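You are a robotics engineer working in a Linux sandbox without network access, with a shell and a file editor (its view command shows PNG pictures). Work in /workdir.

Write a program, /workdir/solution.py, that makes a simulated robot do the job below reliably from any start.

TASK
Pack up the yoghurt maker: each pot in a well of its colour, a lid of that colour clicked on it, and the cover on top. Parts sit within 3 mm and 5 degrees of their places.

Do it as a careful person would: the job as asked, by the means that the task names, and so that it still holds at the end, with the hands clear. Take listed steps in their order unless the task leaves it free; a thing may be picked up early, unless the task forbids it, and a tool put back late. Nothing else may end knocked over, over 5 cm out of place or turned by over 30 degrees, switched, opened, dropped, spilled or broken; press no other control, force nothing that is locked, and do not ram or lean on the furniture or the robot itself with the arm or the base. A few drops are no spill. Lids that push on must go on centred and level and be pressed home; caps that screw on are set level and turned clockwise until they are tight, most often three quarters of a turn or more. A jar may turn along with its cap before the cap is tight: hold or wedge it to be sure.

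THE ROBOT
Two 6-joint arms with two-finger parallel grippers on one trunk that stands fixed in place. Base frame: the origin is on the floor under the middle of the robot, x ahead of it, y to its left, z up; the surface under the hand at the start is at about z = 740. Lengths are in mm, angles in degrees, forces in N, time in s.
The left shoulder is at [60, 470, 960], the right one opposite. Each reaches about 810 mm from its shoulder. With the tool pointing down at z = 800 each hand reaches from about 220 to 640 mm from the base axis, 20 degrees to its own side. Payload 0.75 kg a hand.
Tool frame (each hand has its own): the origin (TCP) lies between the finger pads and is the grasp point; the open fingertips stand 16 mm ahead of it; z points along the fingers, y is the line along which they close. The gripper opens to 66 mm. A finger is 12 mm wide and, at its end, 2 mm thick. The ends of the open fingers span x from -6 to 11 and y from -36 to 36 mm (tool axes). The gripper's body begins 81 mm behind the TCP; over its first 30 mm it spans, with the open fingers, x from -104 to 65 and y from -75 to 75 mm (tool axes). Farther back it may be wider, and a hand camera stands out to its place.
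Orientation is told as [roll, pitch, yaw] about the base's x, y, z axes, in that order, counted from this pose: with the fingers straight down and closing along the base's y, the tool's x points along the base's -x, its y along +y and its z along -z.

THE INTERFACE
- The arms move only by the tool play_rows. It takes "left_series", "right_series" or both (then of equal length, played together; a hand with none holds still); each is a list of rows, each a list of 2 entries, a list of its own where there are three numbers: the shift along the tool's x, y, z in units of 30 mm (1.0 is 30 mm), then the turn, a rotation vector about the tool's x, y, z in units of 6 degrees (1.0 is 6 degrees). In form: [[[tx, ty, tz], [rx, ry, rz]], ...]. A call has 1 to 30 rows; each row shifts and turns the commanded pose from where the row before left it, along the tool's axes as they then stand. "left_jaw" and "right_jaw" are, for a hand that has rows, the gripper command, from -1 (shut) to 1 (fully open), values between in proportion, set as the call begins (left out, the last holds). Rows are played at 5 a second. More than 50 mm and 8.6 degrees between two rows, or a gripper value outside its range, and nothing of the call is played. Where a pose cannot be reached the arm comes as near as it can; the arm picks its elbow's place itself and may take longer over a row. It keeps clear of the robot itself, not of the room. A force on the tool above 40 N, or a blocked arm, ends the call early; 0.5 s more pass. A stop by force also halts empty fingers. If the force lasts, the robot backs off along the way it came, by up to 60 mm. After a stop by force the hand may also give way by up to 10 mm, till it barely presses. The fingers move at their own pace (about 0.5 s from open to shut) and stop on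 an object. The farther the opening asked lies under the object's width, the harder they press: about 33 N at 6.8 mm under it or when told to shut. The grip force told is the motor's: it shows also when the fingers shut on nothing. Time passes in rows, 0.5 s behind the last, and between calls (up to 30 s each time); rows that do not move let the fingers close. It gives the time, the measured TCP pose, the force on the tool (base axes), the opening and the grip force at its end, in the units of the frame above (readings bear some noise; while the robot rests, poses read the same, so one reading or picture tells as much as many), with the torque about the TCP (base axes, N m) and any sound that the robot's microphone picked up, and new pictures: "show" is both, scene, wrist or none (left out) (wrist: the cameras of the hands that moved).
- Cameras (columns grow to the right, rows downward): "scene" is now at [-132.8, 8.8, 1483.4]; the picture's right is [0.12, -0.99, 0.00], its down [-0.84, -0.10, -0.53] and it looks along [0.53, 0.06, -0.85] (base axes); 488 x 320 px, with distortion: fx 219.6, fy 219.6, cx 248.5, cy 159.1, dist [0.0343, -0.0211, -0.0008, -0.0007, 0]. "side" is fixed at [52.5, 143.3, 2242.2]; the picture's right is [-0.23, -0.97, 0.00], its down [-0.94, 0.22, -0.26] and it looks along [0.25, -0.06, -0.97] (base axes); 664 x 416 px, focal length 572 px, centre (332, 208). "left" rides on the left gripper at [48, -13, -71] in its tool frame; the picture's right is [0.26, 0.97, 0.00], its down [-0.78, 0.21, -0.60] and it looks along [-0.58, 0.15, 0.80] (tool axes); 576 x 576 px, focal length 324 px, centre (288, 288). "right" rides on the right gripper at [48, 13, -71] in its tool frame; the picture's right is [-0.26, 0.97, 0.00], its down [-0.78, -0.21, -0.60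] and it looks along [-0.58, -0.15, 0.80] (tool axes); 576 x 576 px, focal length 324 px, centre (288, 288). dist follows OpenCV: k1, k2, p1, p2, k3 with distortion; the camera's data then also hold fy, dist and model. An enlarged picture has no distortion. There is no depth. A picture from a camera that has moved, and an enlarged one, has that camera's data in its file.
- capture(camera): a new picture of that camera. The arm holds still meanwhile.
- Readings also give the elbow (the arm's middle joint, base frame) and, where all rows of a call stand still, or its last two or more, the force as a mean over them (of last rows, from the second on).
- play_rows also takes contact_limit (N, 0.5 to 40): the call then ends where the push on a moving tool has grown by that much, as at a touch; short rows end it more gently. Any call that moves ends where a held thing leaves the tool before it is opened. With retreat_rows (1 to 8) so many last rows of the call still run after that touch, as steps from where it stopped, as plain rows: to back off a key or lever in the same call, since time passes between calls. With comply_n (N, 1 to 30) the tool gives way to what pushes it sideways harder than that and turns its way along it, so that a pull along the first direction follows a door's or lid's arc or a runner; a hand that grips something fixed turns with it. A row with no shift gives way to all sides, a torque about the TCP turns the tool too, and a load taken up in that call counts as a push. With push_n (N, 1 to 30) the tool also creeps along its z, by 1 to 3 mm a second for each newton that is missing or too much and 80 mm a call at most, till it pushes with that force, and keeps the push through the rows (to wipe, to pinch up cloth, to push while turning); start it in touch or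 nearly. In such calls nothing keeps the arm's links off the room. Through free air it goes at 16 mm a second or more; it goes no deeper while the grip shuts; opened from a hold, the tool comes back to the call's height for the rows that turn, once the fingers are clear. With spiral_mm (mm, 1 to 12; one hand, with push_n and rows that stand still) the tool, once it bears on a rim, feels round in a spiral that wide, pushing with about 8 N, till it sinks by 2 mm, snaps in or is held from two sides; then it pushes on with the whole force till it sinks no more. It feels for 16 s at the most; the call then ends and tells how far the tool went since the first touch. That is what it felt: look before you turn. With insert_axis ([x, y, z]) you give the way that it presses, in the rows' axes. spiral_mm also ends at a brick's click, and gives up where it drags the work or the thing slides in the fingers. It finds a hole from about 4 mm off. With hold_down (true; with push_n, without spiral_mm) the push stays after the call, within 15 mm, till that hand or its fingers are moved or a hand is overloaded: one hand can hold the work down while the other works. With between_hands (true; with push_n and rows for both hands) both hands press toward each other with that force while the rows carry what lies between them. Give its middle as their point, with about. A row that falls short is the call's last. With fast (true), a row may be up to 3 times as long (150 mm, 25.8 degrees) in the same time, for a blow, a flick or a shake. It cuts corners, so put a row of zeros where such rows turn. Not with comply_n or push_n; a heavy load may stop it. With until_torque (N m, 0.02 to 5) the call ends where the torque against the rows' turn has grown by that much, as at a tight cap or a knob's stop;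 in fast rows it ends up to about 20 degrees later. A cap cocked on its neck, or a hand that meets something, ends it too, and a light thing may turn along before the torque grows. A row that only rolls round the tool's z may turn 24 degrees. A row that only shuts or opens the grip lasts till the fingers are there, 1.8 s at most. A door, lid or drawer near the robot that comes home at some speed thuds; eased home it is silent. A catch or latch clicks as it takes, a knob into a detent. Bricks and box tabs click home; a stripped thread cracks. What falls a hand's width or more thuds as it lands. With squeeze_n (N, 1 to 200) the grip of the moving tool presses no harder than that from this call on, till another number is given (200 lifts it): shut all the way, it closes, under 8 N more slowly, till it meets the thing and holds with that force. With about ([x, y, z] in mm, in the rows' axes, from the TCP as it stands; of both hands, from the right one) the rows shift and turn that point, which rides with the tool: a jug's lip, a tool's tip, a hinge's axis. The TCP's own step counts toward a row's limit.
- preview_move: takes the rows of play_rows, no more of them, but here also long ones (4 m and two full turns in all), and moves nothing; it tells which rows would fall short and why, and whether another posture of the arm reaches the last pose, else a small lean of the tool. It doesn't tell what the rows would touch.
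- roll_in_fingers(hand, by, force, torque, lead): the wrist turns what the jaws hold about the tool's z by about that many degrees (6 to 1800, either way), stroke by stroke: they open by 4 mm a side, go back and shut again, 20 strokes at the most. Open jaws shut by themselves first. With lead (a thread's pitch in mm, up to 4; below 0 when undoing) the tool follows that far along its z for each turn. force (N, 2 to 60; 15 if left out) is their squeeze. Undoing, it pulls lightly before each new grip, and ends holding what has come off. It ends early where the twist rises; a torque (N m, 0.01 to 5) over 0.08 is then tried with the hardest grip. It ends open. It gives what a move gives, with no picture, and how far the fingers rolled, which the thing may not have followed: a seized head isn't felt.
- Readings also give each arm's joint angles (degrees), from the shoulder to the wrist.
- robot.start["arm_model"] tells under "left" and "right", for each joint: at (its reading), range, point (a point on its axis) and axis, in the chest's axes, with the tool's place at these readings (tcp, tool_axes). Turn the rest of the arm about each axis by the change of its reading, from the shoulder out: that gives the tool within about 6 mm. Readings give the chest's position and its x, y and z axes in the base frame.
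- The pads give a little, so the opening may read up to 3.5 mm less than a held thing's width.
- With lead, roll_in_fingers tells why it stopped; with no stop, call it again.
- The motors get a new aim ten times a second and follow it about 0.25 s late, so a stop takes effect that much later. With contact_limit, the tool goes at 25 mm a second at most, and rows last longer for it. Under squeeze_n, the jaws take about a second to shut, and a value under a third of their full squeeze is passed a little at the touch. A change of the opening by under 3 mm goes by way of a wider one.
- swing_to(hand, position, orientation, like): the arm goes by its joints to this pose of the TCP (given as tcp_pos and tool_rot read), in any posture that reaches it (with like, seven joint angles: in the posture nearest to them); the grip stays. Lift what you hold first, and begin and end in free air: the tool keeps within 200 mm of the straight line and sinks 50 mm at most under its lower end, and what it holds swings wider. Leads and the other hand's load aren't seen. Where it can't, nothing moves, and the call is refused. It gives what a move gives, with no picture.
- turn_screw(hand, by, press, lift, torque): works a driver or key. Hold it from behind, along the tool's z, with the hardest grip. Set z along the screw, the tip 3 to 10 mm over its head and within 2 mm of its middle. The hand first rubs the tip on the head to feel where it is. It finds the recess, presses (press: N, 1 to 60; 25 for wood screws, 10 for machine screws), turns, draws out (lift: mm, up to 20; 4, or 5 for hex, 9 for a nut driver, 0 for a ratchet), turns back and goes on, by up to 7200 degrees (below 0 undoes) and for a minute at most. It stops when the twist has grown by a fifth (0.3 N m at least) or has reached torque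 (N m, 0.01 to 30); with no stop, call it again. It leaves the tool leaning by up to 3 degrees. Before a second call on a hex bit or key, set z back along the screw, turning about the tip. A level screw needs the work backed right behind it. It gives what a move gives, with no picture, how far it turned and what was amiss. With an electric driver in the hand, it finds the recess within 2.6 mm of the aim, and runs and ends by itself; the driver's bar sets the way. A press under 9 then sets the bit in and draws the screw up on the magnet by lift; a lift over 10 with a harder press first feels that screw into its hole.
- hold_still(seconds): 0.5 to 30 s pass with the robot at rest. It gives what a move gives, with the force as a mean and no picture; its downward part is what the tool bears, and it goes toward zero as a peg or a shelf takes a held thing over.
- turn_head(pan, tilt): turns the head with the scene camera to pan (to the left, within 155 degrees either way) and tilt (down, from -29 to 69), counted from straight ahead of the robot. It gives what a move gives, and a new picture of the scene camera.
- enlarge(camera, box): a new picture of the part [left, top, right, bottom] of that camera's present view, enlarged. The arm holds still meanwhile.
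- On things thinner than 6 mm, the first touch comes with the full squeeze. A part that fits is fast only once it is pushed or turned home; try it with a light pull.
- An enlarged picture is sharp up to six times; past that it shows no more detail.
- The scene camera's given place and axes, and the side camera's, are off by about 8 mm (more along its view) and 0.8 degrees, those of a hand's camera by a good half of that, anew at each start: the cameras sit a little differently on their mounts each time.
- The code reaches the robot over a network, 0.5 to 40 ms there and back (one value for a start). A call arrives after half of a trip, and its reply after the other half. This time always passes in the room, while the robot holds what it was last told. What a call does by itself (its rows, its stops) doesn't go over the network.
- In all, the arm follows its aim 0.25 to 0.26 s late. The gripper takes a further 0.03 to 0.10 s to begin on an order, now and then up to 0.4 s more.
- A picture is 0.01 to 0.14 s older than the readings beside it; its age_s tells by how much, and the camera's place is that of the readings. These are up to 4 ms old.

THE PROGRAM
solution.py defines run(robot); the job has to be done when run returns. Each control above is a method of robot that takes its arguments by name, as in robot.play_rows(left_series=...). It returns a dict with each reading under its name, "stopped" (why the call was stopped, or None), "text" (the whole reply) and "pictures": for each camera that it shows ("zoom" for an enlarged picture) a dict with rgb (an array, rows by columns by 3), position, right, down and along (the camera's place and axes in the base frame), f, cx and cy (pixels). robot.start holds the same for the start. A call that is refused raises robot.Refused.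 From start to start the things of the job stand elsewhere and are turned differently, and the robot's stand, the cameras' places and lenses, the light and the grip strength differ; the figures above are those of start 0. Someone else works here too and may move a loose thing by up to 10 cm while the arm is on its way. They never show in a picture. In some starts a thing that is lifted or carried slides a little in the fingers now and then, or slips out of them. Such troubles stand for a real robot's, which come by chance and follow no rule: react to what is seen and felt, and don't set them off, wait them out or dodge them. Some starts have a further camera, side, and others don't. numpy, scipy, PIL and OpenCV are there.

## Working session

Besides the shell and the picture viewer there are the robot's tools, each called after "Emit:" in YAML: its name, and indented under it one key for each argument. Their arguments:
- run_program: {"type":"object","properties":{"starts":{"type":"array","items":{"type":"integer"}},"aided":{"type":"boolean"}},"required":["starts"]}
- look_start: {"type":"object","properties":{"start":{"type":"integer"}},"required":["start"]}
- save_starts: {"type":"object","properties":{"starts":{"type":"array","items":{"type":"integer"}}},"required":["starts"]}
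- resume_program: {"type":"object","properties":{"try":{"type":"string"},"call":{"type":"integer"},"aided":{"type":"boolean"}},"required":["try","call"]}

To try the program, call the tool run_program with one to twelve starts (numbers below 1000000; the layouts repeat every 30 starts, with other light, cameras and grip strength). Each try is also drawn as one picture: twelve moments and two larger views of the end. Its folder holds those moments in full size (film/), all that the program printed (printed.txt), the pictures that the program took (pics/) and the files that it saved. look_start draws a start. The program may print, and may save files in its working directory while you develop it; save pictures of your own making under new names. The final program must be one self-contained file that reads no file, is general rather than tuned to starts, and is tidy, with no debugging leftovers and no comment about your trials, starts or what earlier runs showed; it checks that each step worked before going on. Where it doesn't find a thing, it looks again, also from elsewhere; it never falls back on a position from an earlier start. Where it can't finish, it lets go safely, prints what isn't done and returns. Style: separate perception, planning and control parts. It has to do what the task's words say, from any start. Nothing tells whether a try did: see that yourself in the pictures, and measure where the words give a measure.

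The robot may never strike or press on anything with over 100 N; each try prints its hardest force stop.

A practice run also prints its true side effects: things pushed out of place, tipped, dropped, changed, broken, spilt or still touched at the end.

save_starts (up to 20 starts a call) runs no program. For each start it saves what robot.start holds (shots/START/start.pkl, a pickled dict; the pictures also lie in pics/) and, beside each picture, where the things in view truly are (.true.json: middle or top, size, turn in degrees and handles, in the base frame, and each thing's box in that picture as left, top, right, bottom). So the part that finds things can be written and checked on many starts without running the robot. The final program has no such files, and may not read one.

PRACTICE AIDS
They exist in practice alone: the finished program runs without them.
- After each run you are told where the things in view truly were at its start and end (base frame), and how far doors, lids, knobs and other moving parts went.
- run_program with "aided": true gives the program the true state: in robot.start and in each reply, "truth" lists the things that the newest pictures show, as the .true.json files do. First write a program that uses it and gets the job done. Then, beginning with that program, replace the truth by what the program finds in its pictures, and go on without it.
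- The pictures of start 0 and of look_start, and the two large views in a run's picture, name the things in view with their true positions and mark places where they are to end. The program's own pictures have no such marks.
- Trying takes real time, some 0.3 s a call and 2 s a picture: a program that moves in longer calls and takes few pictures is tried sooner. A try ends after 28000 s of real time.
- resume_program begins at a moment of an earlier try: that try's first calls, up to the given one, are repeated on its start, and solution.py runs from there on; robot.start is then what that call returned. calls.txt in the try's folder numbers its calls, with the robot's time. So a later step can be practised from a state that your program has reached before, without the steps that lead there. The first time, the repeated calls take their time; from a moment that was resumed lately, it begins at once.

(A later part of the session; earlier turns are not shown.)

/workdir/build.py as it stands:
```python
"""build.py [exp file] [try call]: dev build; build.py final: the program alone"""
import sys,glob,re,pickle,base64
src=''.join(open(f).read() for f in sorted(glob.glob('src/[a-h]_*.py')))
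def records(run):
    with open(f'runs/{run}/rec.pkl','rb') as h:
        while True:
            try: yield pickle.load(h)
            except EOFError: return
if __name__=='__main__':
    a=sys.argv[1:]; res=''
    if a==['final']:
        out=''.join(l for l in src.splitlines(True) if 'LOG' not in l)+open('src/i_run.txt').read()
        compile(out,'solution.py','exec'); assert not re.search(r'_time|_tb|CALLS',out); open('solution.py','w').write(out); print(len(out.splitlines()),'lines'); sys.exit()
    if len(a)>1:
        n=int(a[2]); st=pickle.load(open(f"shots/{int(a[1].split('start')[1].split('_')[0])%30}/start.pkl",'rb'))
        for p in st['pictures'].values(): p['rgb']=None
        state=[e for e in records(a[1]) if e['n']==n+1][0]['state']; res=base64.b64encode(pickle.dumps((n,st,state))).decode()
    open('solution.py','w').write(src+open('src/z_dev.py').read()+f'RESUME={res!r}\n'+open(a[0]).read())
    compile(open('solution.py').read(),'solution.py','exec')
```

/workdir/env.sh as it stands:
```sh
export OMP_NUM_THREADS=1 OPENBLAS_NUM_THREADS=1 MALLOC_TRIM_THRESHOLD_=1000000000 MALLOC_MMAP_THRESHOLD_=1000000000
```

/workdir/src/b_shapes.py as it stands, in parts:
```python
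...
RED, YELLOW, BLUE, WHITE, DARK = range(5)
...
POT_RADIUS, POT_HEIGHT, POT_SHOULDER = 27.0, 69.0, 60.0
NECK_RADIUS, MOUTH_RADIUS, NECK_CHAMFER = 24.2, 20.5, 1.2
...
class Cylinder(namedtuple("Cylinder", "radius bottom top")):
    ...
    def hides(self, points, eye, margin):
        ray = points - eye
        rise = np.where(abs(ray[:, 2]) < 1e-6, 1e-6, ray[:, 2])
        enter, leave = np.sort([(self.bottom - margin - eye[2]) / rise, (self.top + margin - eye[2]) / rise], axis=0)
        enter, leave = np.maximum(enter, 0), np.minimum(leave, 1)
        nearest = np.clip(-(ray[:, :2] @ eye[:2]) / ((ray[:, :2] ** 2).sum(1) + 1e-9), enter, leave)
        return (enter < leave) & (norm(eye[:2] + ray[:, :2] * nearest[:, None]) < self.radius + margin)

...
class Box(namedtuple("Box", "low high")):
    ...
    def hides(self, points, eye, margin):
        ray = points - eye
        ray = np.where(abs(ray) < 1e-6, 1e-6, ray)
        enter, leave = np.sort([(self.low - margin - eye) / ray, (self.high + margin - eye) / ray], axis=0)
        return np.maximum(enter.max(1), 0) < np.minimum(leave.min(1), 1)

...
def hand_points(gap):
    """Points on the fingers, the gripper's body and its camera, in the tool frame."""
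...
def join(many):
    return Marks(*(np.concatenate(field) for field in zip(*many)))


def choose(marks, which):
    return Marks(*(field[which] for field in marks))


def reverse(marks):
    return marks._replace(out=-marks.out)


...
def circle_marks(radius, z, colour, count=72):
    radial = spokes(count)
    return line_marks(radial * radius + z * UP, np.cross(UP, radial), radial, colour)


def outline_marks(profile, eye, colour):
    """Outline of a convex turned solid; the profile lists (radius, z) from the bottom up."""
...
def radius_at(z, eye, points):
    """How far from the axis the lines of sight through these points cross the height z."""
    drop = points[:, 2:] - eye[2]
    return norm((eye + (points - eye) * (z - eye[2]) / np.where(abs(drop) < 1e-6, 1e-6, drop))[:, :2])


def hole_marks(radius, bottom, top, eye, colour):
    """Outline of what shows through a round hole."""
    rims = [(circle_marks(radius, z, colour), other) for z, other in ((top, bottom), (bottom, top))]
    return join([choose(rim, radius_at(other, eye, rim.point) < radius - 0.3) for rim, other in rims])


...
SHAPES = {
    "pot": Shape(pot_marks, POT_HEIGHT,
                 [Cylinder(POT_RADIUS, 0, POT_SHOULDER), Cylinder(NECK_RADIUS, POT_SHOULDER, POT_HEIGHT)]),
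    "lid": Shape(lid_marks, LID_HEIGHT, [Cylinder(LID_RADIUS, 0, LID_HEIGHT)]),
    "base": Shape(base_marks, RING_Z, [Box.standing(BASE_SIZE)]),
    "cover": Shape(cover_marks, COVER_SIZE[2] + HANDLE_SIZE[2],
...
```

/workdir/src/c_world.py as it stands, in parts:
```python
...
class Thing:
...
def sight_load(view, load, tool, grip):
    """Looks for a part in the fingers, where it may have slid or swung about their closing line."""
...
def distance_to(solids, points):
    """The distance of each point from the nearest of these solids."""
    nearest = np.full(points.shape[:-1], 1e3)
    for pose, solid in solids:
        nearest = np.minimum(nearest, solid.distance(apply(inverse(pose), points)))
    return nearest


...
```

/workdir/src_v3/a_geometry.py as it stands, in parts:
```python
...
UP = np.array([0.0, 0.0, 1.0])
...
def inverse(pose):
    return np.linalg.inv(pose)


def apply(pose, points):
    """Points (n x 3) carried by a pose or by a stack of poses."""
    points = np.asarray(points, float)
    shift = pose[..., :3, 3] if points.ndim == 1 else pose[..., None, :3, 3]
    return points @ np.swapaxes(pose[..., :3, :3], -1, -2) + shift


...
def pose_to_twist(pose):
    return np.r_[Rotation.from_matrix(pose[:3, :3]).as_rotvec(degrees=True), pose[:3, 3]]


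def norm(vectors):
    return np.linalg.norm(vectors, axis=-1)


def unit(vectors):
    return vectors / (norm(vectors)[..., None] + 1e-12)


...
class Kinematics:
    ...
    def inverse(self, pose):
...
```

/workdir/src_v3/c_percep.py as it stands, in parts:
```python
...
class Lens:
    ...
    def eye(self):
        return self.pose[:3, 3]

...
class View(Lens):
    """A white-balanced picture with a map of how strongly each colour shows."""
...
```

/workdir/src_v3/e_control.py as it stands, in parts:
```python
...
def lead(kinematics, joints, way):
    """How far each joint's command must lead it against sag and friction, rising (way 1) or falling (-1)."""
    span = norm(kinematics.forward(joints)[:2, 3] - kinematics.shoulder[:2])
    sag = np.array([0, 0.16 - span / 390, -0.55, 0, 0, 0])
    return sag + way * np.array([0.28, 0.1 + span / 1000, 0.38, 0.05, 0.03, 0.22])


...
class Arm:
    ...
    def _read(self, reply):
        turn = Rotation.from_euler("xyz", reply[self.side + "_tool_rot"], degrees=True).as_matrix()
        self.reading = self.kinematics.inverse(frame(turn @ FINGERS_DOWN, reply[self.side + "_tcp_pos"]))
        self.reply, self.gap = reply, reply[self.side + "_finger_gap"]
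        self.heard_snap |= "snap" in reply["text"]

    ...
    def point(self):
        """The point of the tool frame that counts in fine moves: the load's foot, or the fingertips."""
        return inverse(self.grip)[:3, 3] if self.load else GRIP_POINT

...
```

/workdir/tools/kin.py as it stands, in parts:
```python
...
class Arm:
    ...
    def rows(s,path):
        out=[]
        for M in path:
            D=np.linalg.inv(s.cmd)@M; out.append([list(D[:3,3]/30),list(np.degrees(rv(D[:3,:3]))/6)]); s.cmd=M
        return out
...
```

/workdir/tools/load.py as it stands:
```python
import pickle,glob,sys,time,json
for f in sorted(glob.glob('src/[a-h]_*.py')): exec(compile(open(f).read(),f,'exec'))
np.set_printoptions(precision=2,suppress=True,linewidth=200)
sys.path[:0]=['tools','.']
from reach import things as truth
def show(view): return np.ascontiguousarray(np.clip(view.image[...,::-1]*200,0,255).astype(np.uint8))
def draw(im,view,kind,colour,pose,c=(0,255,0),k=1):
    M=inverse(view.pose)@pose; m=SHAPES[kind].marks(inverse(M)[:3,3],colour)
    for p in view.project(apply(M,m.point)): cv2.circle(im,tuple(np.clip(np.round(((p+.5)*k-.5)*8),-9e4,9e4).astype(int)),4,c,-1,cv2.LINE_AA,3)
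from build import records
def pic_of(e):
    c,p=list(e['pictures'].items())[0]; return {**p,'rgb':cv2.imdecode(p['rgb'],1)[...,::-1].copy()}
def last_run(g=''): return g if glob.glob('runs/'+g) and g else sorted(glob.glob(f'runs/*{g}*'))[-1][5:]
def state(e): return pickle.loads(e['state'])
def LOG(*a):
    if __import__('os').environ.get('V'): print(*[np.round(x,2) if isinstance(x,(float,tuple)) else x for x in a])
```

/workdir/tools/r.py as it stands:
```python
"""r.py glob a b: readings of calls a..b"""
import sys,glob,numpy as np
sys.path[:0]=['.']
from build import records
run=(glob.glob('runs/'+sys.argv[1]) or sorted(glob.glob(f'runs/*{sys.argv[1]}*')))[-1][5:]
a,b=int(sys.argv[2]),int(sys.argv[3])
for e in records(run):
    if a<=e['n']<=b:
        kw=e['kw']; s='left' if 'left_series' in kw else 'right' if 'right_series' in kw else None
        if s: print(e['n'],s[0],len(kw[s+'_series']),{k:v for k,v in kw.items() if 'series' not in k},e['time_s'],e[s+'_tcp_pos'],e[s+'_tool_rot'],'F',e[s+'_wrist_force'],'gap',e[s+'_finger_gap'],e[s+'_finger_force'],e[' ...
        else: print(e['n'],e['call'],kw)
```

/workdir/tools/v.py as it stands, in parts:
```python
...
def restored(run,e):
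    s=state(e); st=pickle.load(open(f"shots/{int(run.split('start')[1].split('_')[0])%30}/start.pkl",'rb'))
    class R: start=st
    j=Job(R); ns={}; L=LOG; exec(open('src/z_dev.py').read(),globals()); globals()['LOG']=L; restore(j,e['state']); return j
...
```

View /workdir/views/a.png

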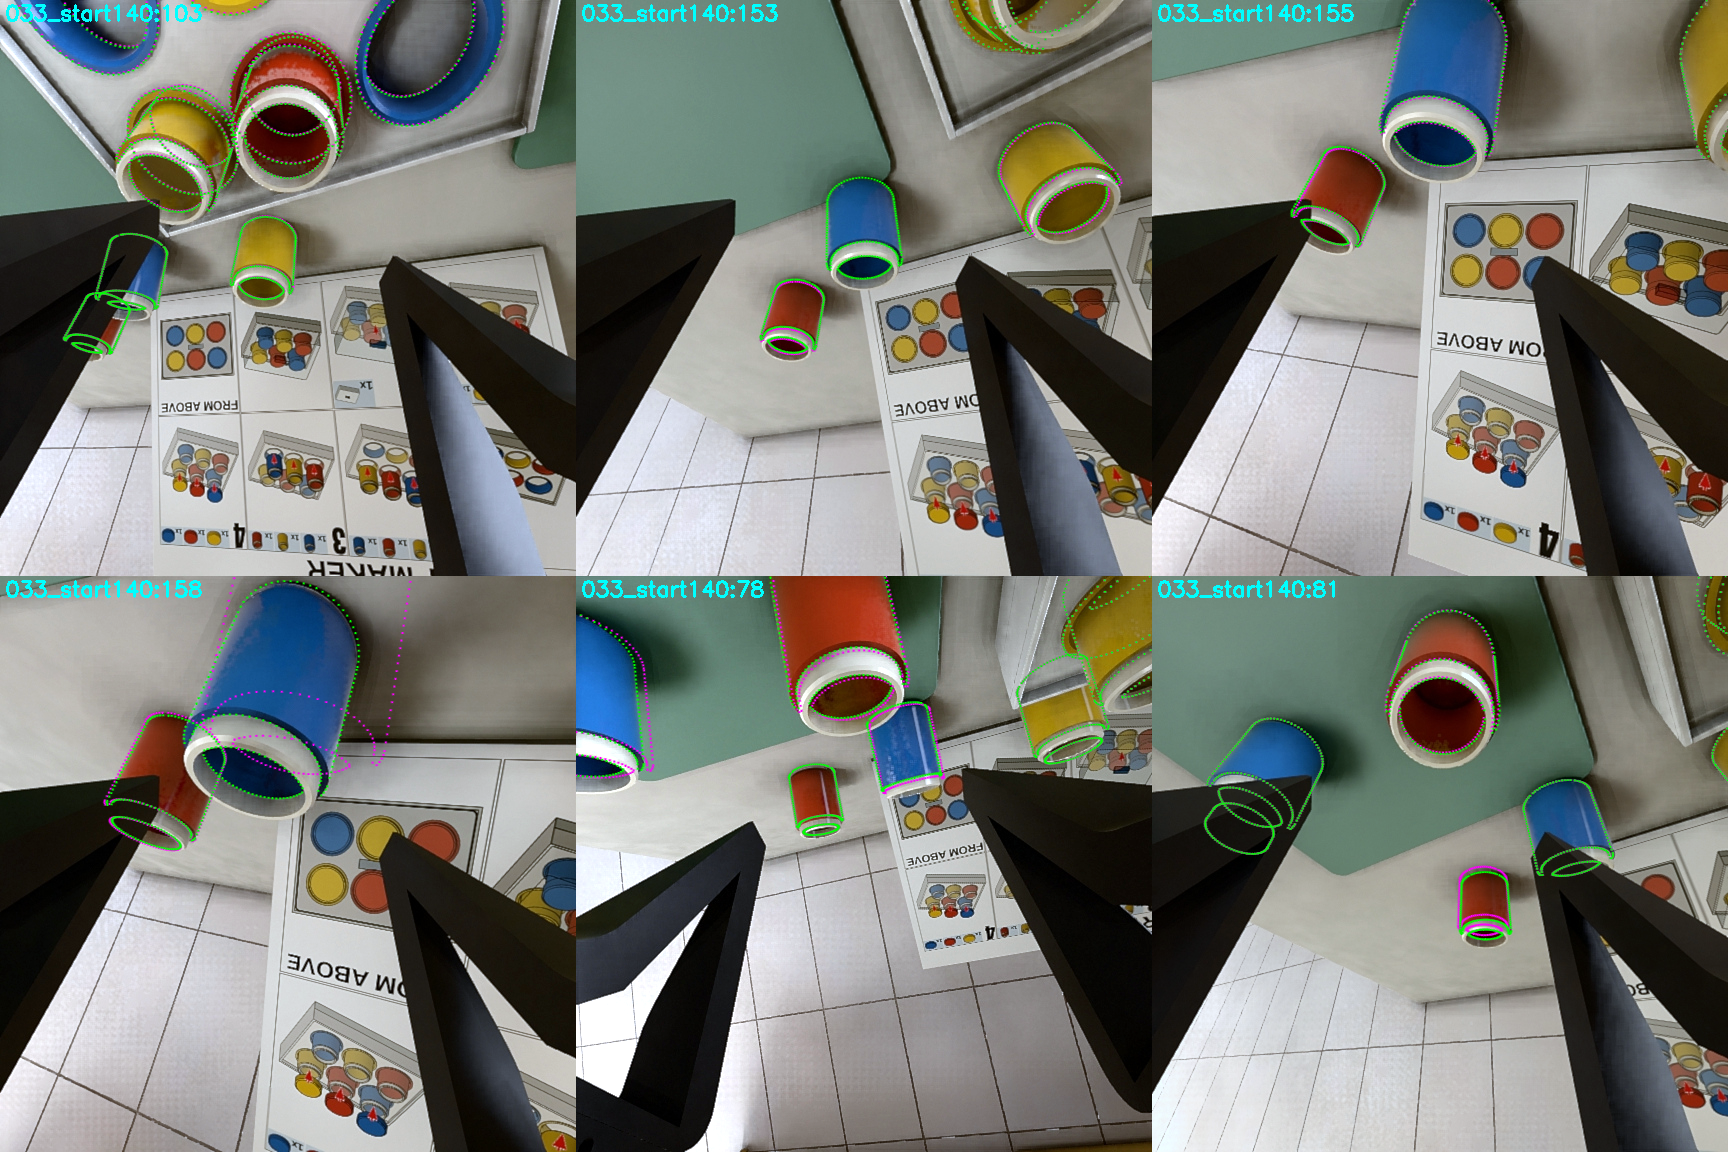

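```bash
cd /workdir && . ./env.sh; python tools/r.py 033_start140 154 159; cat runs/033_start140*/printed.txt | head; cat > /tmp/q.py <<'EOF'
exec(open('tools/v.py').read().split("if __name__")[0])
run=last_run('033_start140'); R={e['n']:e for e in records(run)}
j=restored(run,R[156]); t=[t for t in j.world.things if t.kind=='pot' and t.colour==BLUE and not t.packed][0]; a=j.arms[0]
for n in (153,154,155,156,157,158):
    a._read(R[n]); print(n, distance_to(t.solids,apply(a.tool,hand_points(66))).min().round(1))
EOF
python /tmp/q.py
```

```text
154 l 7 {} 333.6 [595.5, 77.2, 900.8] [-9.9, -27.2, -24.1] F [2.9, -2.9, 1.5] gap 66.0 0.0  
155 l 1 {'show': 'wrist'} 334.3 [595.5, 77.3, 900.6] [-9.9, -27.2, -24.1] F [1.9, -1.2, 1.7] gap 66.0 0.1  
156 l 4 {'left_jaw': 1.0} 336.2 [595.7, 77.3, 900.1] [-9.9, -27.1, -24.1] F [1.5, -0.5, 2.2] gap 66.0 0.1  
157 l 6 {} 338.0 [620.9, 57.9, 845.1] [-10.2, -34.5, -21.4] F [-7.8, 5.4, 1.9] gap 66.0 0.1  
158 l 1 {'show': 'wrist'} 338.7 [620.9, 57.8, 845.1] [-10.2, -34.5, -21.4] F [-7.4, 6.3, 1.8] gap 66.0 0.0  
159 l 8 {} 342.0 [608.8, 54.0, 900.4] [-3.0, -32.5, -36.5] F [-2.2, 1.6, -3.3] gap 66.0 0.0  
Setback: the base is not where it was.
153 112.9
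154 69.7
155 69.5
156 68.9
157 15.8
158 15.8
```

```bash
cd /workdir && . ./env.sh; python tools/t10.py 033_start138:211 033_start138:213 033_start138:220 033_start138:222 033_start140:169 033_start140:171 2>&1 | tail; cat tools/t10.py tools/t11.py
```

```text
033_start138:211 [-0.09 -0.32 -0.    7.74  0.07 -0.61] [0.98 0.76] pitch 40
033_start138:213 [-0.    0.12 -0.   -1.21 -0.24  0.13] [0.98 0.69] pitch 39
033_start138:220 [ 0.13 10.99  0.02 -8.94  0.26 -2.08] [0.98 0.8 ] pitch 40
033_start138:222 [ 0.08  0.13  0.   -0.19  0.21 -0.11] [0.98 0.66] pitch 51
033_start140:169 [-0.09 -0.78  0.    0.65  0.35  0.91] [0.58 0.59] pitch 40
033_start140:171 [ 0.13 -0.49 -0.    1.39  0.07 -0.03] [0.6  0.67] pitch 39
"""t10.py run:n: in-hand fit: prior magenta, present code green"""
exec(open('tools/v.py').read().split("if __name__")[0])
ims=[]
for a in sys.argv[1:]:
    g,n=a.split(':'); n=int(n); run=last_run(g); R={e['n']:e for e in records(run) if e['n']==n}
    j,arm,v=scene(run,R,n,0); s=sight_load(v,arm.load,arm.tool,arm.grip); im=show(v); raw=im.copy()
    draw(im,v,arm.load.kind,arm.load.colour,arm.tool@inverse(arm.grip),(255,0,255)); draw(im,v,arm.load.kind,arm.load.colour,s.pose)
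    cv2.putText(raw,a,(130,60),0,.6,(255,255,0),2); ims.append(np.vstack([raw[40:400,120:460],im[40:400,120:460]]))
    print(a,pose_to_twist(arm.grip@inverse(arm.tool)@s.pose),np.round(s[2:],2),'pitch %.0f'%np.degrees(np.arctan2(-arm.grip[2,0],-arm.grip[2,2])))
cv2.imwrite('views/a.png',np.hstack(ims))
exec(open('tools/v.py').read().split("if __name__")[0])
D=pickle.load(open('views/ih.pkl','rb')); rows=[]
for d in D:
    g=d['grip']; pitch=np.degrees(np.arctan2(-g[2,0],-g[2,2]))
    if not (28<abs(pitch)): continue
    v=View(pic_of(d['e']),d['tool']@d['mount']); held=d['tool']@inverse(g)
    k=fit(v,'pot',d['colour'],held,[0.3,2,0.2,3,0.5,3],2.5); s=sight_load(v,Thing('pot',d['colour'],held,0),d['tool'],g)
    T=lambda s:pose_to_twist(inverse(held)@s.pose)[[1,3,5]]
    rows.append([pitch,k.support,*T(k),s.support,*T(s)])
    if norm(T(s))>3.5: print(d['name'],'p%.0f kept %.2f'%(pitch,k.support),T(k).round(1),'-> %.2f'%s.support,T(s).round(1))
R=np.array(rows)
for a,b in ((28,33),(33,38),(38,43),(43,90),(-90,-28)):
    m=(R[:,0]>a)&(R[:,0]<=b)
    if m.any(): print(a,b,m.sum(),'support',np.percentile(R[m,1],[10,50]).round(2),'median',np.median(R[m,2:5],0).round(1),'mad',np.median(abs(R[m,2:5]-np.median(R[m,2:5],0)),0).round(1))
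```

View /workdir/views/a.png

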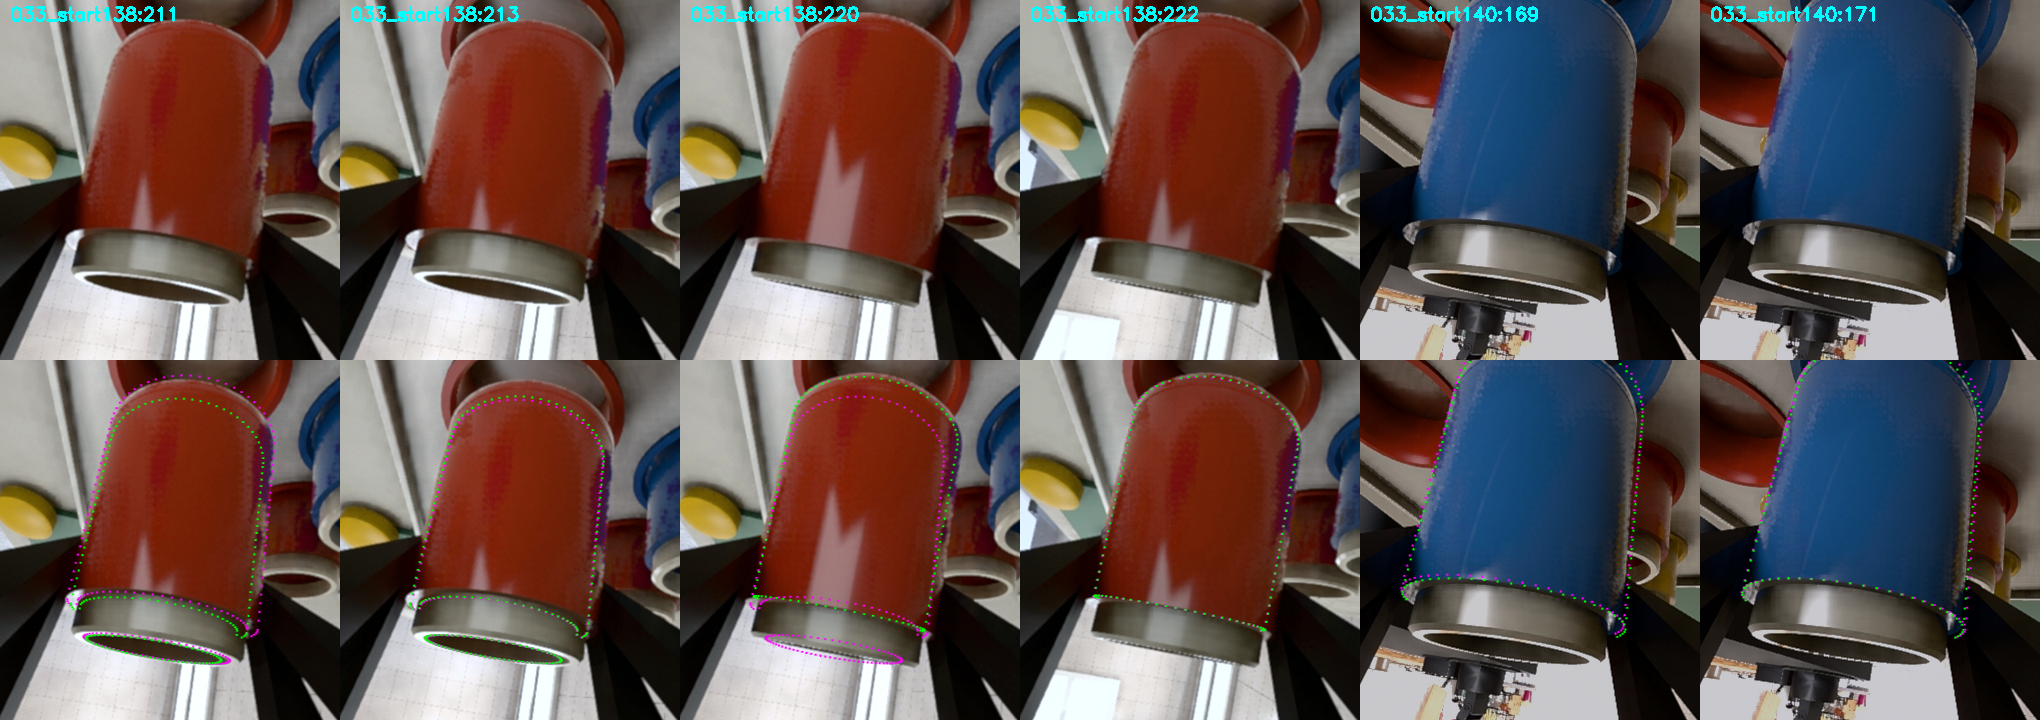

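```bash
cd /workdir && . ./env.sh; cat tools/mk_ih.py; time python tools/mk_ih.py '025_*' '031_*' '032_*' '033_*' 2>&1 | tail -3; python tools/t11.py
```

```text
"""collects in-hand looks at pots into views/ih.pkl"""
exec(open('tools/v.py').read().split("if __name__")[0])
import os
out=[]
for run in sorted(os.path.basename(p) for g in sys.argv[1:] for p in glob.glob('runs/'+g)):
    first=True
    for e in records(run):
        if 'state' not in e: continue
        if all(a['load'] is None for a in state(e)['arms']): first=True; continue
        if e['call']!='play_rows' or not e['pictures']: continue
        j=restored(run,e); arm=j.arms[list(e['pictures'])[0]=='right']
        if not arm.load or arm.load.kind!='pot': continue
        if first: grip=arm.grip
        arm._read(e); out.append(dict(name=f"{run[:3]}_{run[9:]}:{e['n']}",e={'pictures':e['pictures']},tool=arm.tool,mount=arm.mount,grip=grip,colour=arm.load.colour,first=first)); first=False
pickle.dump(out,open('views/ih.pkl','wb')); print(len(out))
734
025_12:234 p35 kept 0.16 [-0.1 -0.3  0.4] -> 0.92 [-4.   3.5 -5.7]
025_12:236 p35 kept 0.27 [-0.6 -0.7  0.9] -> 0.93 [-4.   3.5 -5.7]
025_13:202 p-30 kept 0.37 [ 0.3 -0.5 -0.4] -> 0.62 [-6.2  5.1  6.7]
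025_13:220 p-30 kept 0.67 [-5.3  4.1 -0.5] -> 0.67 [-5.3  4.1 -0.5]
025_13:222 p-30 kept 0.66 [-5.1  3.9 -0.7] -> 0.66 [-5.1  3.9 -0.7]
025_13:231 p-30 kept 0.78 [-3.5  2.5  0. ] -> 0.78 [-3.5  2.5  0. ]
031_24:148 p40 kept 0.17 [ 0.3 -1.5 -0.4] -> 0.76 [14.5 -9.4  3.7]
031_24:150 p40 kept 0.18 [-0.1 -1.1  0.1] -> 0.82 [14.  -6.8  3.4]
031_24:158 p40 kept 0.12 [-0.2  0.6 -0.1] -> 0.67 [ 20.1 -14.8   5.5]
031_24:167 p40 kept 0.30 [ 0.9 -2.7  0.9] -> 0.82 [ 24.6 -18.3   6.9]
032_124:170 p50 kept 0.64 [ 0.5  0.9 -0. ] -> 0.77 [ 1.9  4.  -1. ]
033_135:232 p48 kept 0.37 [-0.4  1.3 -0.6] -> 0.73 [ 1.4  5.5 -7.3]
033_137:185 p30 kept 0.95 [-3.9  3.6  0.3] -> 0.95 [-3.9  3.6  0.3]
033_137:187 p30 kept 0.99 [-3.9  3.5  0.3] -> 0.99 [-3.9  3.5  0.3]
033_138:104 p35 kept 0.22 [-0.4  0.2  1. ] -> 0.95 [ -3.    9.1 -11.8]
033_138:211 p40 kept 0.61 [-0.3  1.   0.2] -> 0.76 [-0.3  7.7 -0.6]
033_138:220 p40 kept 0.34 [0.4 0.  0.1] -> 0.79 [10.8 -1.9 -2.7]
033_138:222 p40 kept 0.33 [-0.4 -1.   1.3] -> 0.79 [10.9 -2.2 -2.7]
033_139:172 p35 kept 0.28 [ 1.1  2.  -1.2] -> 0.98 [  0.9   2.4 -22.3]
033_139:174 p35 kept 0.24 [-1.7  2.9  0.2] -> 0.97 [  0.9   2.4 -22.3]
28 33 59 support [0.75 0.93] median [-0.   0.4  0.1] mad [0.2 0.3 0.1]
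33 38 61 support [0.48 0.72] median [-0.   0.3  0.2] mad [0.2 0.4 0.2]
38 43 42 support [0.34 0.67] median [-0.1  0.6  0.2] mad [0.3 0.3 0.2]
43 90 27 support [0.74 0.84] median [0.1 1.3 0.1] mad [0.5 0.4 0.3]
-90 -28 11 support [0.48 0.66] median [ 0.2 -0.5  0.1] mad [1.4 0.6 0.6]
real	4m44.988s
user	4m34.410s
sys	0m2.603s
```

```bash
cd /workdir && . ./env.sh; cat > /tmp/q.py <<'EOF'
exec(open('tools/v.py').read().split("if __name__")[0])
D=pickle.load(open('views/ih.pkl','rb')); V=[]
for d in D:
    g=d['grip']; pitch=np.degrees(np.arctan2(-g[2,0],-g[2,2]))
    if pitch>28: V.append((d,pitch,View(pic_of(d['e']),d['tool']@d['mount'])))
def mk(low,mouth_low,neck_trust=1):
  def pot_marks(eye, colour):
    elevation = unit(eye - POT_HEIGHT * UP)[2]
    body = outline_marks([(POT_RADIUS - 1.5, 0), (POT_RADIUS, 1.5), (POT_RADIUS, POT_SHOULDER)], eye, colour)
    body = choose(body, ~Cylinder(NECK_RADIUS, POT_SHOULDER + 1, POT_HEIGHT - 1).hides(body.point, eye, 1))
    body = body._replace(trust=np.where(body.point[:, 2] < POT_SHOULDER, 0.03 if elevation > 0.3 else 0.3, 1.0))
    mouth = (hole_marks(MOUTH_RADIUS, POT_SHOULDER, POT_HEIGHT, eye, WHITE) if elevation > 0.3
             else circle_marks(MOUTH_RADIUS, POT_HEIGHT, WHITE))
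    if elevation < low:
        rim = circle_marks(POT_RADIUS, POT_SHOULDER, colour)
        facing = ((rim.out * (eye - rim.point)).sum(1) > 5) & (eye[2] > POT_SHOULDER)
        return join([body, choose(rim._replace(out=0 * rim.out + UP), facing)]+[reverse(mouth)]*int(elevation>mouth_low))
    neck = outline_marks([(NECK_RADIUS, POT_SHOULDER), (NECK_RADIUS, POT_HEIGHT - NECK_CHAMFER),
                          (NECK_RADIUS - NECK_CHAMFER, POT_HEIGHT)], eye, colour)
    neck = choose(neck, radius_at(POT_SHOULDER, eye, neck.point) < POT_RADIUS - 1)
    neck=neck._replace(trust=neck.trust*(neck_trust if elevation<.3 else 1))
    return join([body, reverse(neck), reverse(mouth)])
  return pot_marks
for cfg in ((.12,1),(.2,1),(.2,.12),(.26,.12),(.12,1,.2)):
    SHAPES['pot']=SHAPES['pot']._replace(marks=mk(*cfg)); rows=[]; bad=[]
    for d,pitch,v in V:
        g=d['grip']; held=d['tool']@inverse(g); el=unit(apply(inverse(held),v.eye)-POT_HEIGHT*UP)[2]
        s=sight_load(v,Thing('pot',d['colour'],held,0),d['tool'],g); T=pose_to_twist(inverse(held)@s.pose)[[1,3,5]]
        rows.append([el,s.support,*T])
        if norm(T)>3.5: bad.append(f"{d['name']} {T.round().astype(int)}")
    R=np.array(rows); print(cfg,*bad,sep=' | ')
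    for a,b in ((-1,.12),(.12,.2),(.2,.26),(.26,.5)):
        m=(R[:,0]>a)&(R[:,0]<=b)
        if m.any(): print('  ',a,b,m.sum(),'support',np.percentile(R[m,1],[10,50]).round(2),'median',np.median(R[m,2:5],0).round(1),'p75',np.percentile(abs(R[m,2:5]-np.median(R[m,2:5],0)),75,axis=0).round(1))
EOF
python /tmp/q.py
```

```text
(0.12, 1) | 025_12:234 [-4  3 -6] | 025_12:236 [-4  4 -6] | 031_24:148 [14 -9  4] | 031_24:150 [14 -7  3] | 031_24:158 [ 20 -15   5] | 031_24:167 [ 25 -18   7] | 032_124:170 [ 2  4 -1] | 033_135:232 [ 1  6 -7] | 033_137:185 [-4  4  0] | 033_137:187 [-4  4  0] | 033_138:104 [ -3   9 -12] | 033_138:211 [ 0  8 -1] | 033_138:220 [11 -2 -3] | 033_138:222 [11 -2 -3] | 033_139:172 [  1   2 -22] | 033_139:174 [  1   2 -22]
   -1 0.12 35 support [0.67 0.79] median [-0.2  1.1  0.2] p75 [0.8 0.9 0.6]
   0.12 0.2 41 support [0.64 0.7 ] median [-0.1  0.4  0.2] p75 [0.7 1.6 0.6]
   0.2 0.26 35 support [0.63 0.74] median [0.  0.5 0.1] p75 [0.6 1.5 0.3]
   0.26 0.5 78 support [0.71 0.91] median [-0.   0.4  0.1] p75 [0.3 0.6 0.2]
(0.2, 1) | 025_12:234 [-4  3 -6] | 025_12:236 [-4  4 -6] | 031_24:148 [14 -9  4] | 031_24:150 [14 -7  3] | 031_24:158 [ 20 -15   5] | 031_24:167 [ 25 -18   7] | 032_120:133 [-1  6  0] | 032_124:170 [ 2  4 -1] | 033_135:142 [ 5  3 -5] | 033_135:232 [ 1  6 -7] | 033_137:185 [-4  4  0] | 033_137:187 [-4  4  0] | 033_138:104 [ -3   9 -12] | 033_138:220 [11 -2 -3] | 033_138:222 [11 -2 -3] | 033_139:172 [  1   2 -22] | 033_139:174 [  1   2 -22] | 033_140:171 [ 2  4 -2]
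   -1 0.12 35 support [0.67 0.79] median [-0.   1.2  0.1] p75 [0.8 0.9 0.7]
   0.12 0.2 41 support [0.64 0.75] median [-0.2  0.9  0.3] p75 [1.3 1.8 0.9]
   0.2 0.26 35 support [0.66 0.74] median [0.  0.5 0.1] p75 [0.6 1.1 0.3]
   0.26 0.5 78 support [0.71 0.91] median [-0.   0.4  0.1] p75 [0.3 0.6 0.2]
(0.2, 0.12) | 025_12:234 [-4  3 -6] | 025_12:236 [-4  4 -6] | 031_24:148 [14 -9  4] | 031_24:150 [14 -7  3] | 031_24:158 [ 20 -15   5] | 031_24:167 [ 25 -18   7] | 032_124:170 [ 2  4 -1] | 033_135:232 [ 1  6 -7] | 033_137:185 [-4  4  0] | 033_137:187 [-4  4  0] | 033_138:104 [ -3   9 -12] | 033_138:220 [11 -2 -3] | 033_138:222 [11 -2 -3] | 033_139:172 [  1   2 -22] | 033_139:174 [  1   2 -22]
   -1 0.12 35 support [0.67 0.79] median [-0.2  1.1  0.2] p75 [0.8 0.9 0.7]
   0.12 0.2 41 support [0.61 0.7 ] median [-0.   0.3  0.2] p75 [0.6 1.5 0.6]
   0.2 0.26 35 support [0.63 0.75] median [0.  0.5 0.1] p75 [0.6 1.4 0.3]
   0.26 0.5 78 support [0.71 0.91] median [-0.   0.4  0.1] p75 [0.3 0.6 0.2]
(0.26, 0.12) | 025_12:234 [-4  3 -6] | 025_12:236 [-4  4 -6] | 031_24:148 [14 -9  4] | 031_24:150 [14 -7  3] | 031_24:158 [ 20 -15   5] | 031_24:167 [ 25 -18   7] | 032_124:170 [ 2  4 -1] | 033_135:232 [ 1  6 -7] | 033_137:185 [-4  4  0] | 033_137:187 [-4  4  0] | 033_138:104 [ -3   9 -12] | 033_138:220 [11 -2 -3] | 033_138:222 [11 -2 -3] | 033_139:172 [  1   2 -22] | 033_139:174 [  1   2 -22]
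   -1 0.12 35 support [0.67 0.79] median [-0.2  1.1  0.2] p75 [0.8 0.9 0.7]
   0.12 0.2 41 support [0.61 0.7 ] median [-0.   0.3  0.2] p75 [0.6 1.5 0.6]
   0.2 0.26 35 support [0.59 0.73] median [-0.   0.7  0. ] p75 [0.5 1.5 0.3]
   0.26 0.5 78 support [0.71 0.91] median [-0.   0.4  0.1] p75 [0.3 0.6 0.2]
(0.12, 1, 0.2) | 025_12:234 [-4  3 -6] | 025_12:236 [-4  4 -6] | 031_24:148 [14 -9  4] | 031_24:150 [14 -7  3] | 031_24:158 [ 20 -15   5] | 031_24:167 [ 25 -18   7] | 032_124:170 [ 2  4 -1] | 033_135:232 [ 1  6 -7] | 033_137:185 [-4  4  0] | 033_137:187 [-4  4  0] | 033_138:104 [ -3   9 -12] | 033_138:220 [11 -2 -3] | 033_138:222 [11 -2 -3] | 033_139:172 [  1   2 -22] | 033_139:174 [  1   2 -22]
   -1 0.12 35 support [0.67 0.79] median [-0.2  1.1  0.2] p75 [0.8 0.9 0.7]
   0.12 0.2 41 support [0.61 0.71] median [-0.   0.7  0.2] p75 [0.6 1.4 0.6]
   0.2 0.26 35 support [0.59 0.75] median [-0.1  0.7  0. ] p75 [0.5 1.2 0.3]
   0.26 0.5 78 support [0.69 0.91] median [-0.   0.4  0.1] p75 [0.3 0.7 0.2]
```

```bash
cd /workdir && . ./env.sh; cat > /tmp/q.py <<'EOF'
import glob,re,numpy as np
rows=[]
for f in sorted(glob.glob('runs/03[123]_*/log.txt')+glob.glob('runs/025_*/log.txt')):
    L=open(f).read().splitlines(); kind=None
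    for i,l in enumerate(L):
        if 'MOVE' in l: kind=l.split()[4]; pitch=l.split()[-1]; side=l.split()[2]
        if ' enter ' in l and kind=='lid':
            m=np.array(re.findall(r'-?\d+\.\d*',l.split('enter')[1]),float)
            nx=[x for x in L[i+1:i+3] if 'pressed' in x]
            out='miss' if not nx or 'pressed' not in L[i+1] else 'snap14' if 'True' in nx[0] else 'snap22' if 'True' in nx[-1] else 'nosnap'
            rows.append((np.hypot(*m[:2]),m[2],out,f.split('/')[1],l.split()[0],pitch,side))
import collections
print(collections.Counter(r[2] for r in rows))
for r in rows:
    if r[2]!='snap14' or r[0]>3.5: print('%.1f %.1f'%r[:2],*r[2:])
print(np.percentile([r[0] for r in rows],[50,90,99]), np.histogram([r[1] for r in rows],[-3,2,4,6,7,8,12])[0])
EOF
python /tmp/q.py; python tools/r.py 033_start138 284 293
```

```text
Counter({'snap14': 265, 'snap22': 7, 'miss': 7, 'nosnap': 4})
3.8 7.4 snap14 025_start15 302 15.00 left
4.2 7.5 snap14 025_start16 231 7.00 left
1.9 6.7 nosnap 025_start16 348 -10.00 left
2.0 7.9 snap22 025_start19 323 -0.00 left
4.7 5.3 snap22 031_start24 400 15.00 left
2.6 8.8 miss 031_start24 493 15.00 left
2.0 8.8 nosnap 031_start24 504 15.00 left
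2.1 6.1 snap22 031_start26 362 -0.00 left
3.6 9.3 miss 031_start32 333 -0.00 left
2.1 7.8 miss 031_start44 234 25.00 right
1.6 5.3 snap22 031_start70 276 -0.00 left
3.3 3.8 snap22 032_start127 347 7.00 left
3.7 5.8 snap14 032_start129 359 35.00 right
3.0 6.8 nosnap 032_start28 332 -0.00 left
5.2 8.2 miss 032_start29 308 7.00 left
2.9 9.2 snap22 033_start132 315 7.00 left
1.2 6.8 snap22 033_start132 373 -0.00 left
2.9 9.9 miss 033_start134 262 7.00 left
2.0 9.1 miss 033_start135 344 7.00 left
3.4 9.3 miss 033_start137 305 7.00 left
5.6 6.9 nosnap 033_start138 288 7.00 left
[0.98488578 2.26550215 4.26568288] [78 84 47 44 16 14]
284 l 1 {'show': 'wrist'} 571.0 [557.5, 302.6, 880.6] [-1.1, -5.6, -28.7] F [-9.3, 3.1, -1.4] gap 55.9 22.5  
285 l 5 {} 572.8 [560.2, 300.1, 862.4] [-0.9, -4.9, -28.6] F [-10.1, 3.7, 0.1] gap 55.9 23.1  
286 l 1 {'show': 'wrist'} 573.6 [560.3, 300.0, 862.4] [-0.9, -5.0, -28.6] F [-8.8, 4.5, 0.6] gap 55.9 23.5  
287 l 4 {} 575.3 [560.6, 300.5, 854.5] [-0.8, -4.4, -28.6] F [-9.1, 3.1, 0.5] gap 55.9 23.6  
288 l 7 {} 577.2 [564.4, 297.9, 847.5] [-1.0, -6.0, -28.8] F [4.1, -2.9, 5.5] gap 55.9 23.0  
289 l 7 {} 579.1 [562.4, 299.0, 842.8] [-1.1, -5.7, -28.7] F [4.5, -2.2, 13.3] gap 55.9 22.7  
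290 l 2 {} 580.1 [562.6, 299.0, 842.8] [-1.1, -5.8, -28.7] F [2.3, -2.1, 6.0] gap 55.9 22.7  
291 l 9 {} 582.4 [562.2, 299.1, 842.5] [-1.1, -5.7, -28.8] F [3.6, -1.9, 18.4] gap 55.9 23.3  
292 l 2 {} 583.3 [562.3, 299.0, 842.5] [-1.2, -5.7, -28.8] F [0.4, 0.0, 3.9] gap 55.9 22.9  
293 l 4 {'left_jaw': 0.9090909090909092} 585.5 [562.3, 298.9, 842.7] [-1.2, -5.7, -28.8] F [-0.4, 0.5, 1.1] gap 62.8 0.2  
```

```bash
cd /workdir && . ./env.sh; cat > /tmp/q.py <<'EOF'
exec(open('tools/v.py').read().split("if __name__")[0])
for g,n0 in (('033_start138',288),('031_start24',400),('032_start29',308),('025_start16',231),('032_start28',332),('033_start137',305),('032_start129',359)):
    run=last_run(g); R={e['n']:e for e in records(run) if n0-4<=e['n']<=n0+2}
    print(g)
    for n in range(n0-2,n0+1):
        side=0 if 'left_series' in R[n]['kw'] else 1
        a=state(R[n+1])['arms'][side]; k=restored(run,R[n]).arms[side].kinematics
        print(' ',n,'q',a['reading'].round(2),'cmd-q',(a['command']-a['reading']).round(2),'way',a['way'].astype(int),'lead',lead(k,a['reading'],a['way'])[:3].round(2))
EOF
python /tmp/q.py
```

```text
033_start138
  286 q [ 18.09  37.35  72.33   1.97  65.58 -11.29] cmd-q [ 0.21 -0.67 -0.35  0.02 -0.14  0.08] way [ 1  1 -1 -1 -1  1] lead [ 0.28 -0.57 -0.93]
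  287 q [ 18.11  38.34  72.1    1.75  65.39 -11.19] cmd-q [ 0.19 -0.63 -0.12 -0.04 -0.08  0.26] way [-1  1  1  1 -1 -1] lead [-0.28 -0.57 -0.17]
  288 q [ 18.05  38.74  72.9    2.36  62.67 -11.78] cmd-q [-0.42 -0.73  1.07  0.04 -0.39 -0.15] way [-1  1  1  1 -1 -1] lead [-0.28 -0.57 -0.17]
031_start24
  398 q [41.15 36.09 77.04 -0.16 53.57 -0.63] cmd-q [-0.2  -0.59 -0.6  -0.07 -0.05 -0.25] way [-1  1 -1 -1  1 -1] lead [-0.28 -0.6  -0.93]
  399 q [41.19 36.31 76.78 -0.52 54.   -0.49] cmd-q [-0.24 -0.81 -0.33 -0.01 -0.06 -0.33] way [ 1  1  1 -1 -1  1] lead [ 0.28 -0.59 -0.17]
  400 q [41.19 36.81 77.99 -0.67 50.6  -0.26] cmd-q [ 0.35 -0.73  0.65 -0.13 -0.01  0.15] way [ 1  1  1 -1 -1  1] lead [ 0.28 -0.6  -0.17]
032_start29
  306 q [45.1  39.33 68.86  2.74 66.69 -7.76] cmd-q [-0.18 -0.78 -0.04  0.   -0.3  -0.07] way [-1  1 -1  1 -1 -1] lead [-0.28 -0.58 -0.93]
  307 q [45.09 40.25 68.72  3.2  66.68 -8.06] cmd-q [-0.18 -0.62  0.11  0.02 -0.12 -0.27] way [ 1  1  1 -1 -1  1] lead [ 0.28 -0.58 -0.17]
  308 q [45.21 40.52 69.46  2.68 63.98 -7.73] cmd-q [ 0.41 -0.8   1.45 -0.26 -0.94  0.46] way [ 1  1  1 -1 -1  1] lead [ 0.28 -0.59 -0.17]
025_start16
  229 q [25.09 42.52 62.65  4.22 65.79 -0.16] cmd-q [-0.27 -0.79 -0.22 -0.09 -0.24  0.24] way [-1  1 -1 -1 -1 -1] lead [-0.28 -0.63 -0.93]
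  230 q [25.02 43.56 62.32  4.16 65.88 -0.29] cmd-q [-0.2  -0.72  0.11 -0.08 -0.13 -0.18] way [ 1  1  1 -1 -1  1] lead [ 0.28 -0.63 -0.17]
  231 q [25.17 43.82 63.15  3.6  63.55  0.64] cmd-q [ 0.28 -0.97  1.38  0.14 -1.   -0.31] way [ 1  1  1 -1 -1  1] lead [ 0.28 -0.63 -0.17]
032_start28
  330 q [ 45.46  30.58  86.51   2.55  64.33 -10.56] cmd-q [ 0.21 -0.58 -0.89 -0.02 -0.05  0.09] way [ 1  1 -1 -1  1  1] lead [ 0.28 -0.47 -0.93]
  331 q [ 45.44  30.59  86.51   2.33  64.29 -10.58] cmd-q [ 0.22 -0.59 -1.07 -0.11  0.2   0.25] way [ 1  1 -1 -1 -1  1] lead [ 0.28 -0.47 -0.93]
  332 q [ 45.51  31.72  85.66   2.1   64.06 -10.42] cmd-q [ 0.16 -0.37 -0.23  0.08 -0.69  0.11] way [ 1  1 -1 -1 -1  1] lead [ 0.28 -0.47 -0.93]
033_start137
  303 q [54.14 52.61 44.92 -6.93 73.73 -1.  ] cmd-q [-0.28 -2.3   0.57 -0.04 -0.27  0.24] way [-1 -1  1  1 -1  1] lead [-0.28 -2.09 -0.17]
  304 q [54.1  51.8  47.02 -6.77 73.04 -1.  ] cmd-q [-0.24 -1.97 -0.27 -0.    0.01  0.24] way [-1 -1  1 -1 -1  1] lead [-0.28 -2.07 -0.17]
  305 q [54.09 51.83 48.24 -6.77 70.59 -0.93] cmd-q [-0.23 -2.    1.24 -0.11 -0.84  0.16] way [-1 -1  1 -1 -1  1] lead [-0.28 -2.08 -0.17]
032_start129
  357 q [62.63 57.99 40.03  2.67 46.45  1.21] cmd-q [ 0.23 -0.75 -0.71  0.03  0.08 -0.16] way [ 1  1 -1  1  1  1] lead [ 0.28 -0.83 -0.93]
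  358 q [62.61 58.35 39.65  2.72 47.13  1.61] cmd-q [ 0.25 -0.89 -0.33  0.04 -0.18  0.15] way [-1  1  1  1 -1 -1] lead [-0.28 -0.83 -0.17]
  359 q [62.51 58.93 40.59  3.28 44.23  0.81] cmd-q [-0.27 -1.47  1.53 -0.01 -0.65 -0.27] way [-1  1  1  1 -1 -1] lead [-0.28 -0.84 -0.17]
```

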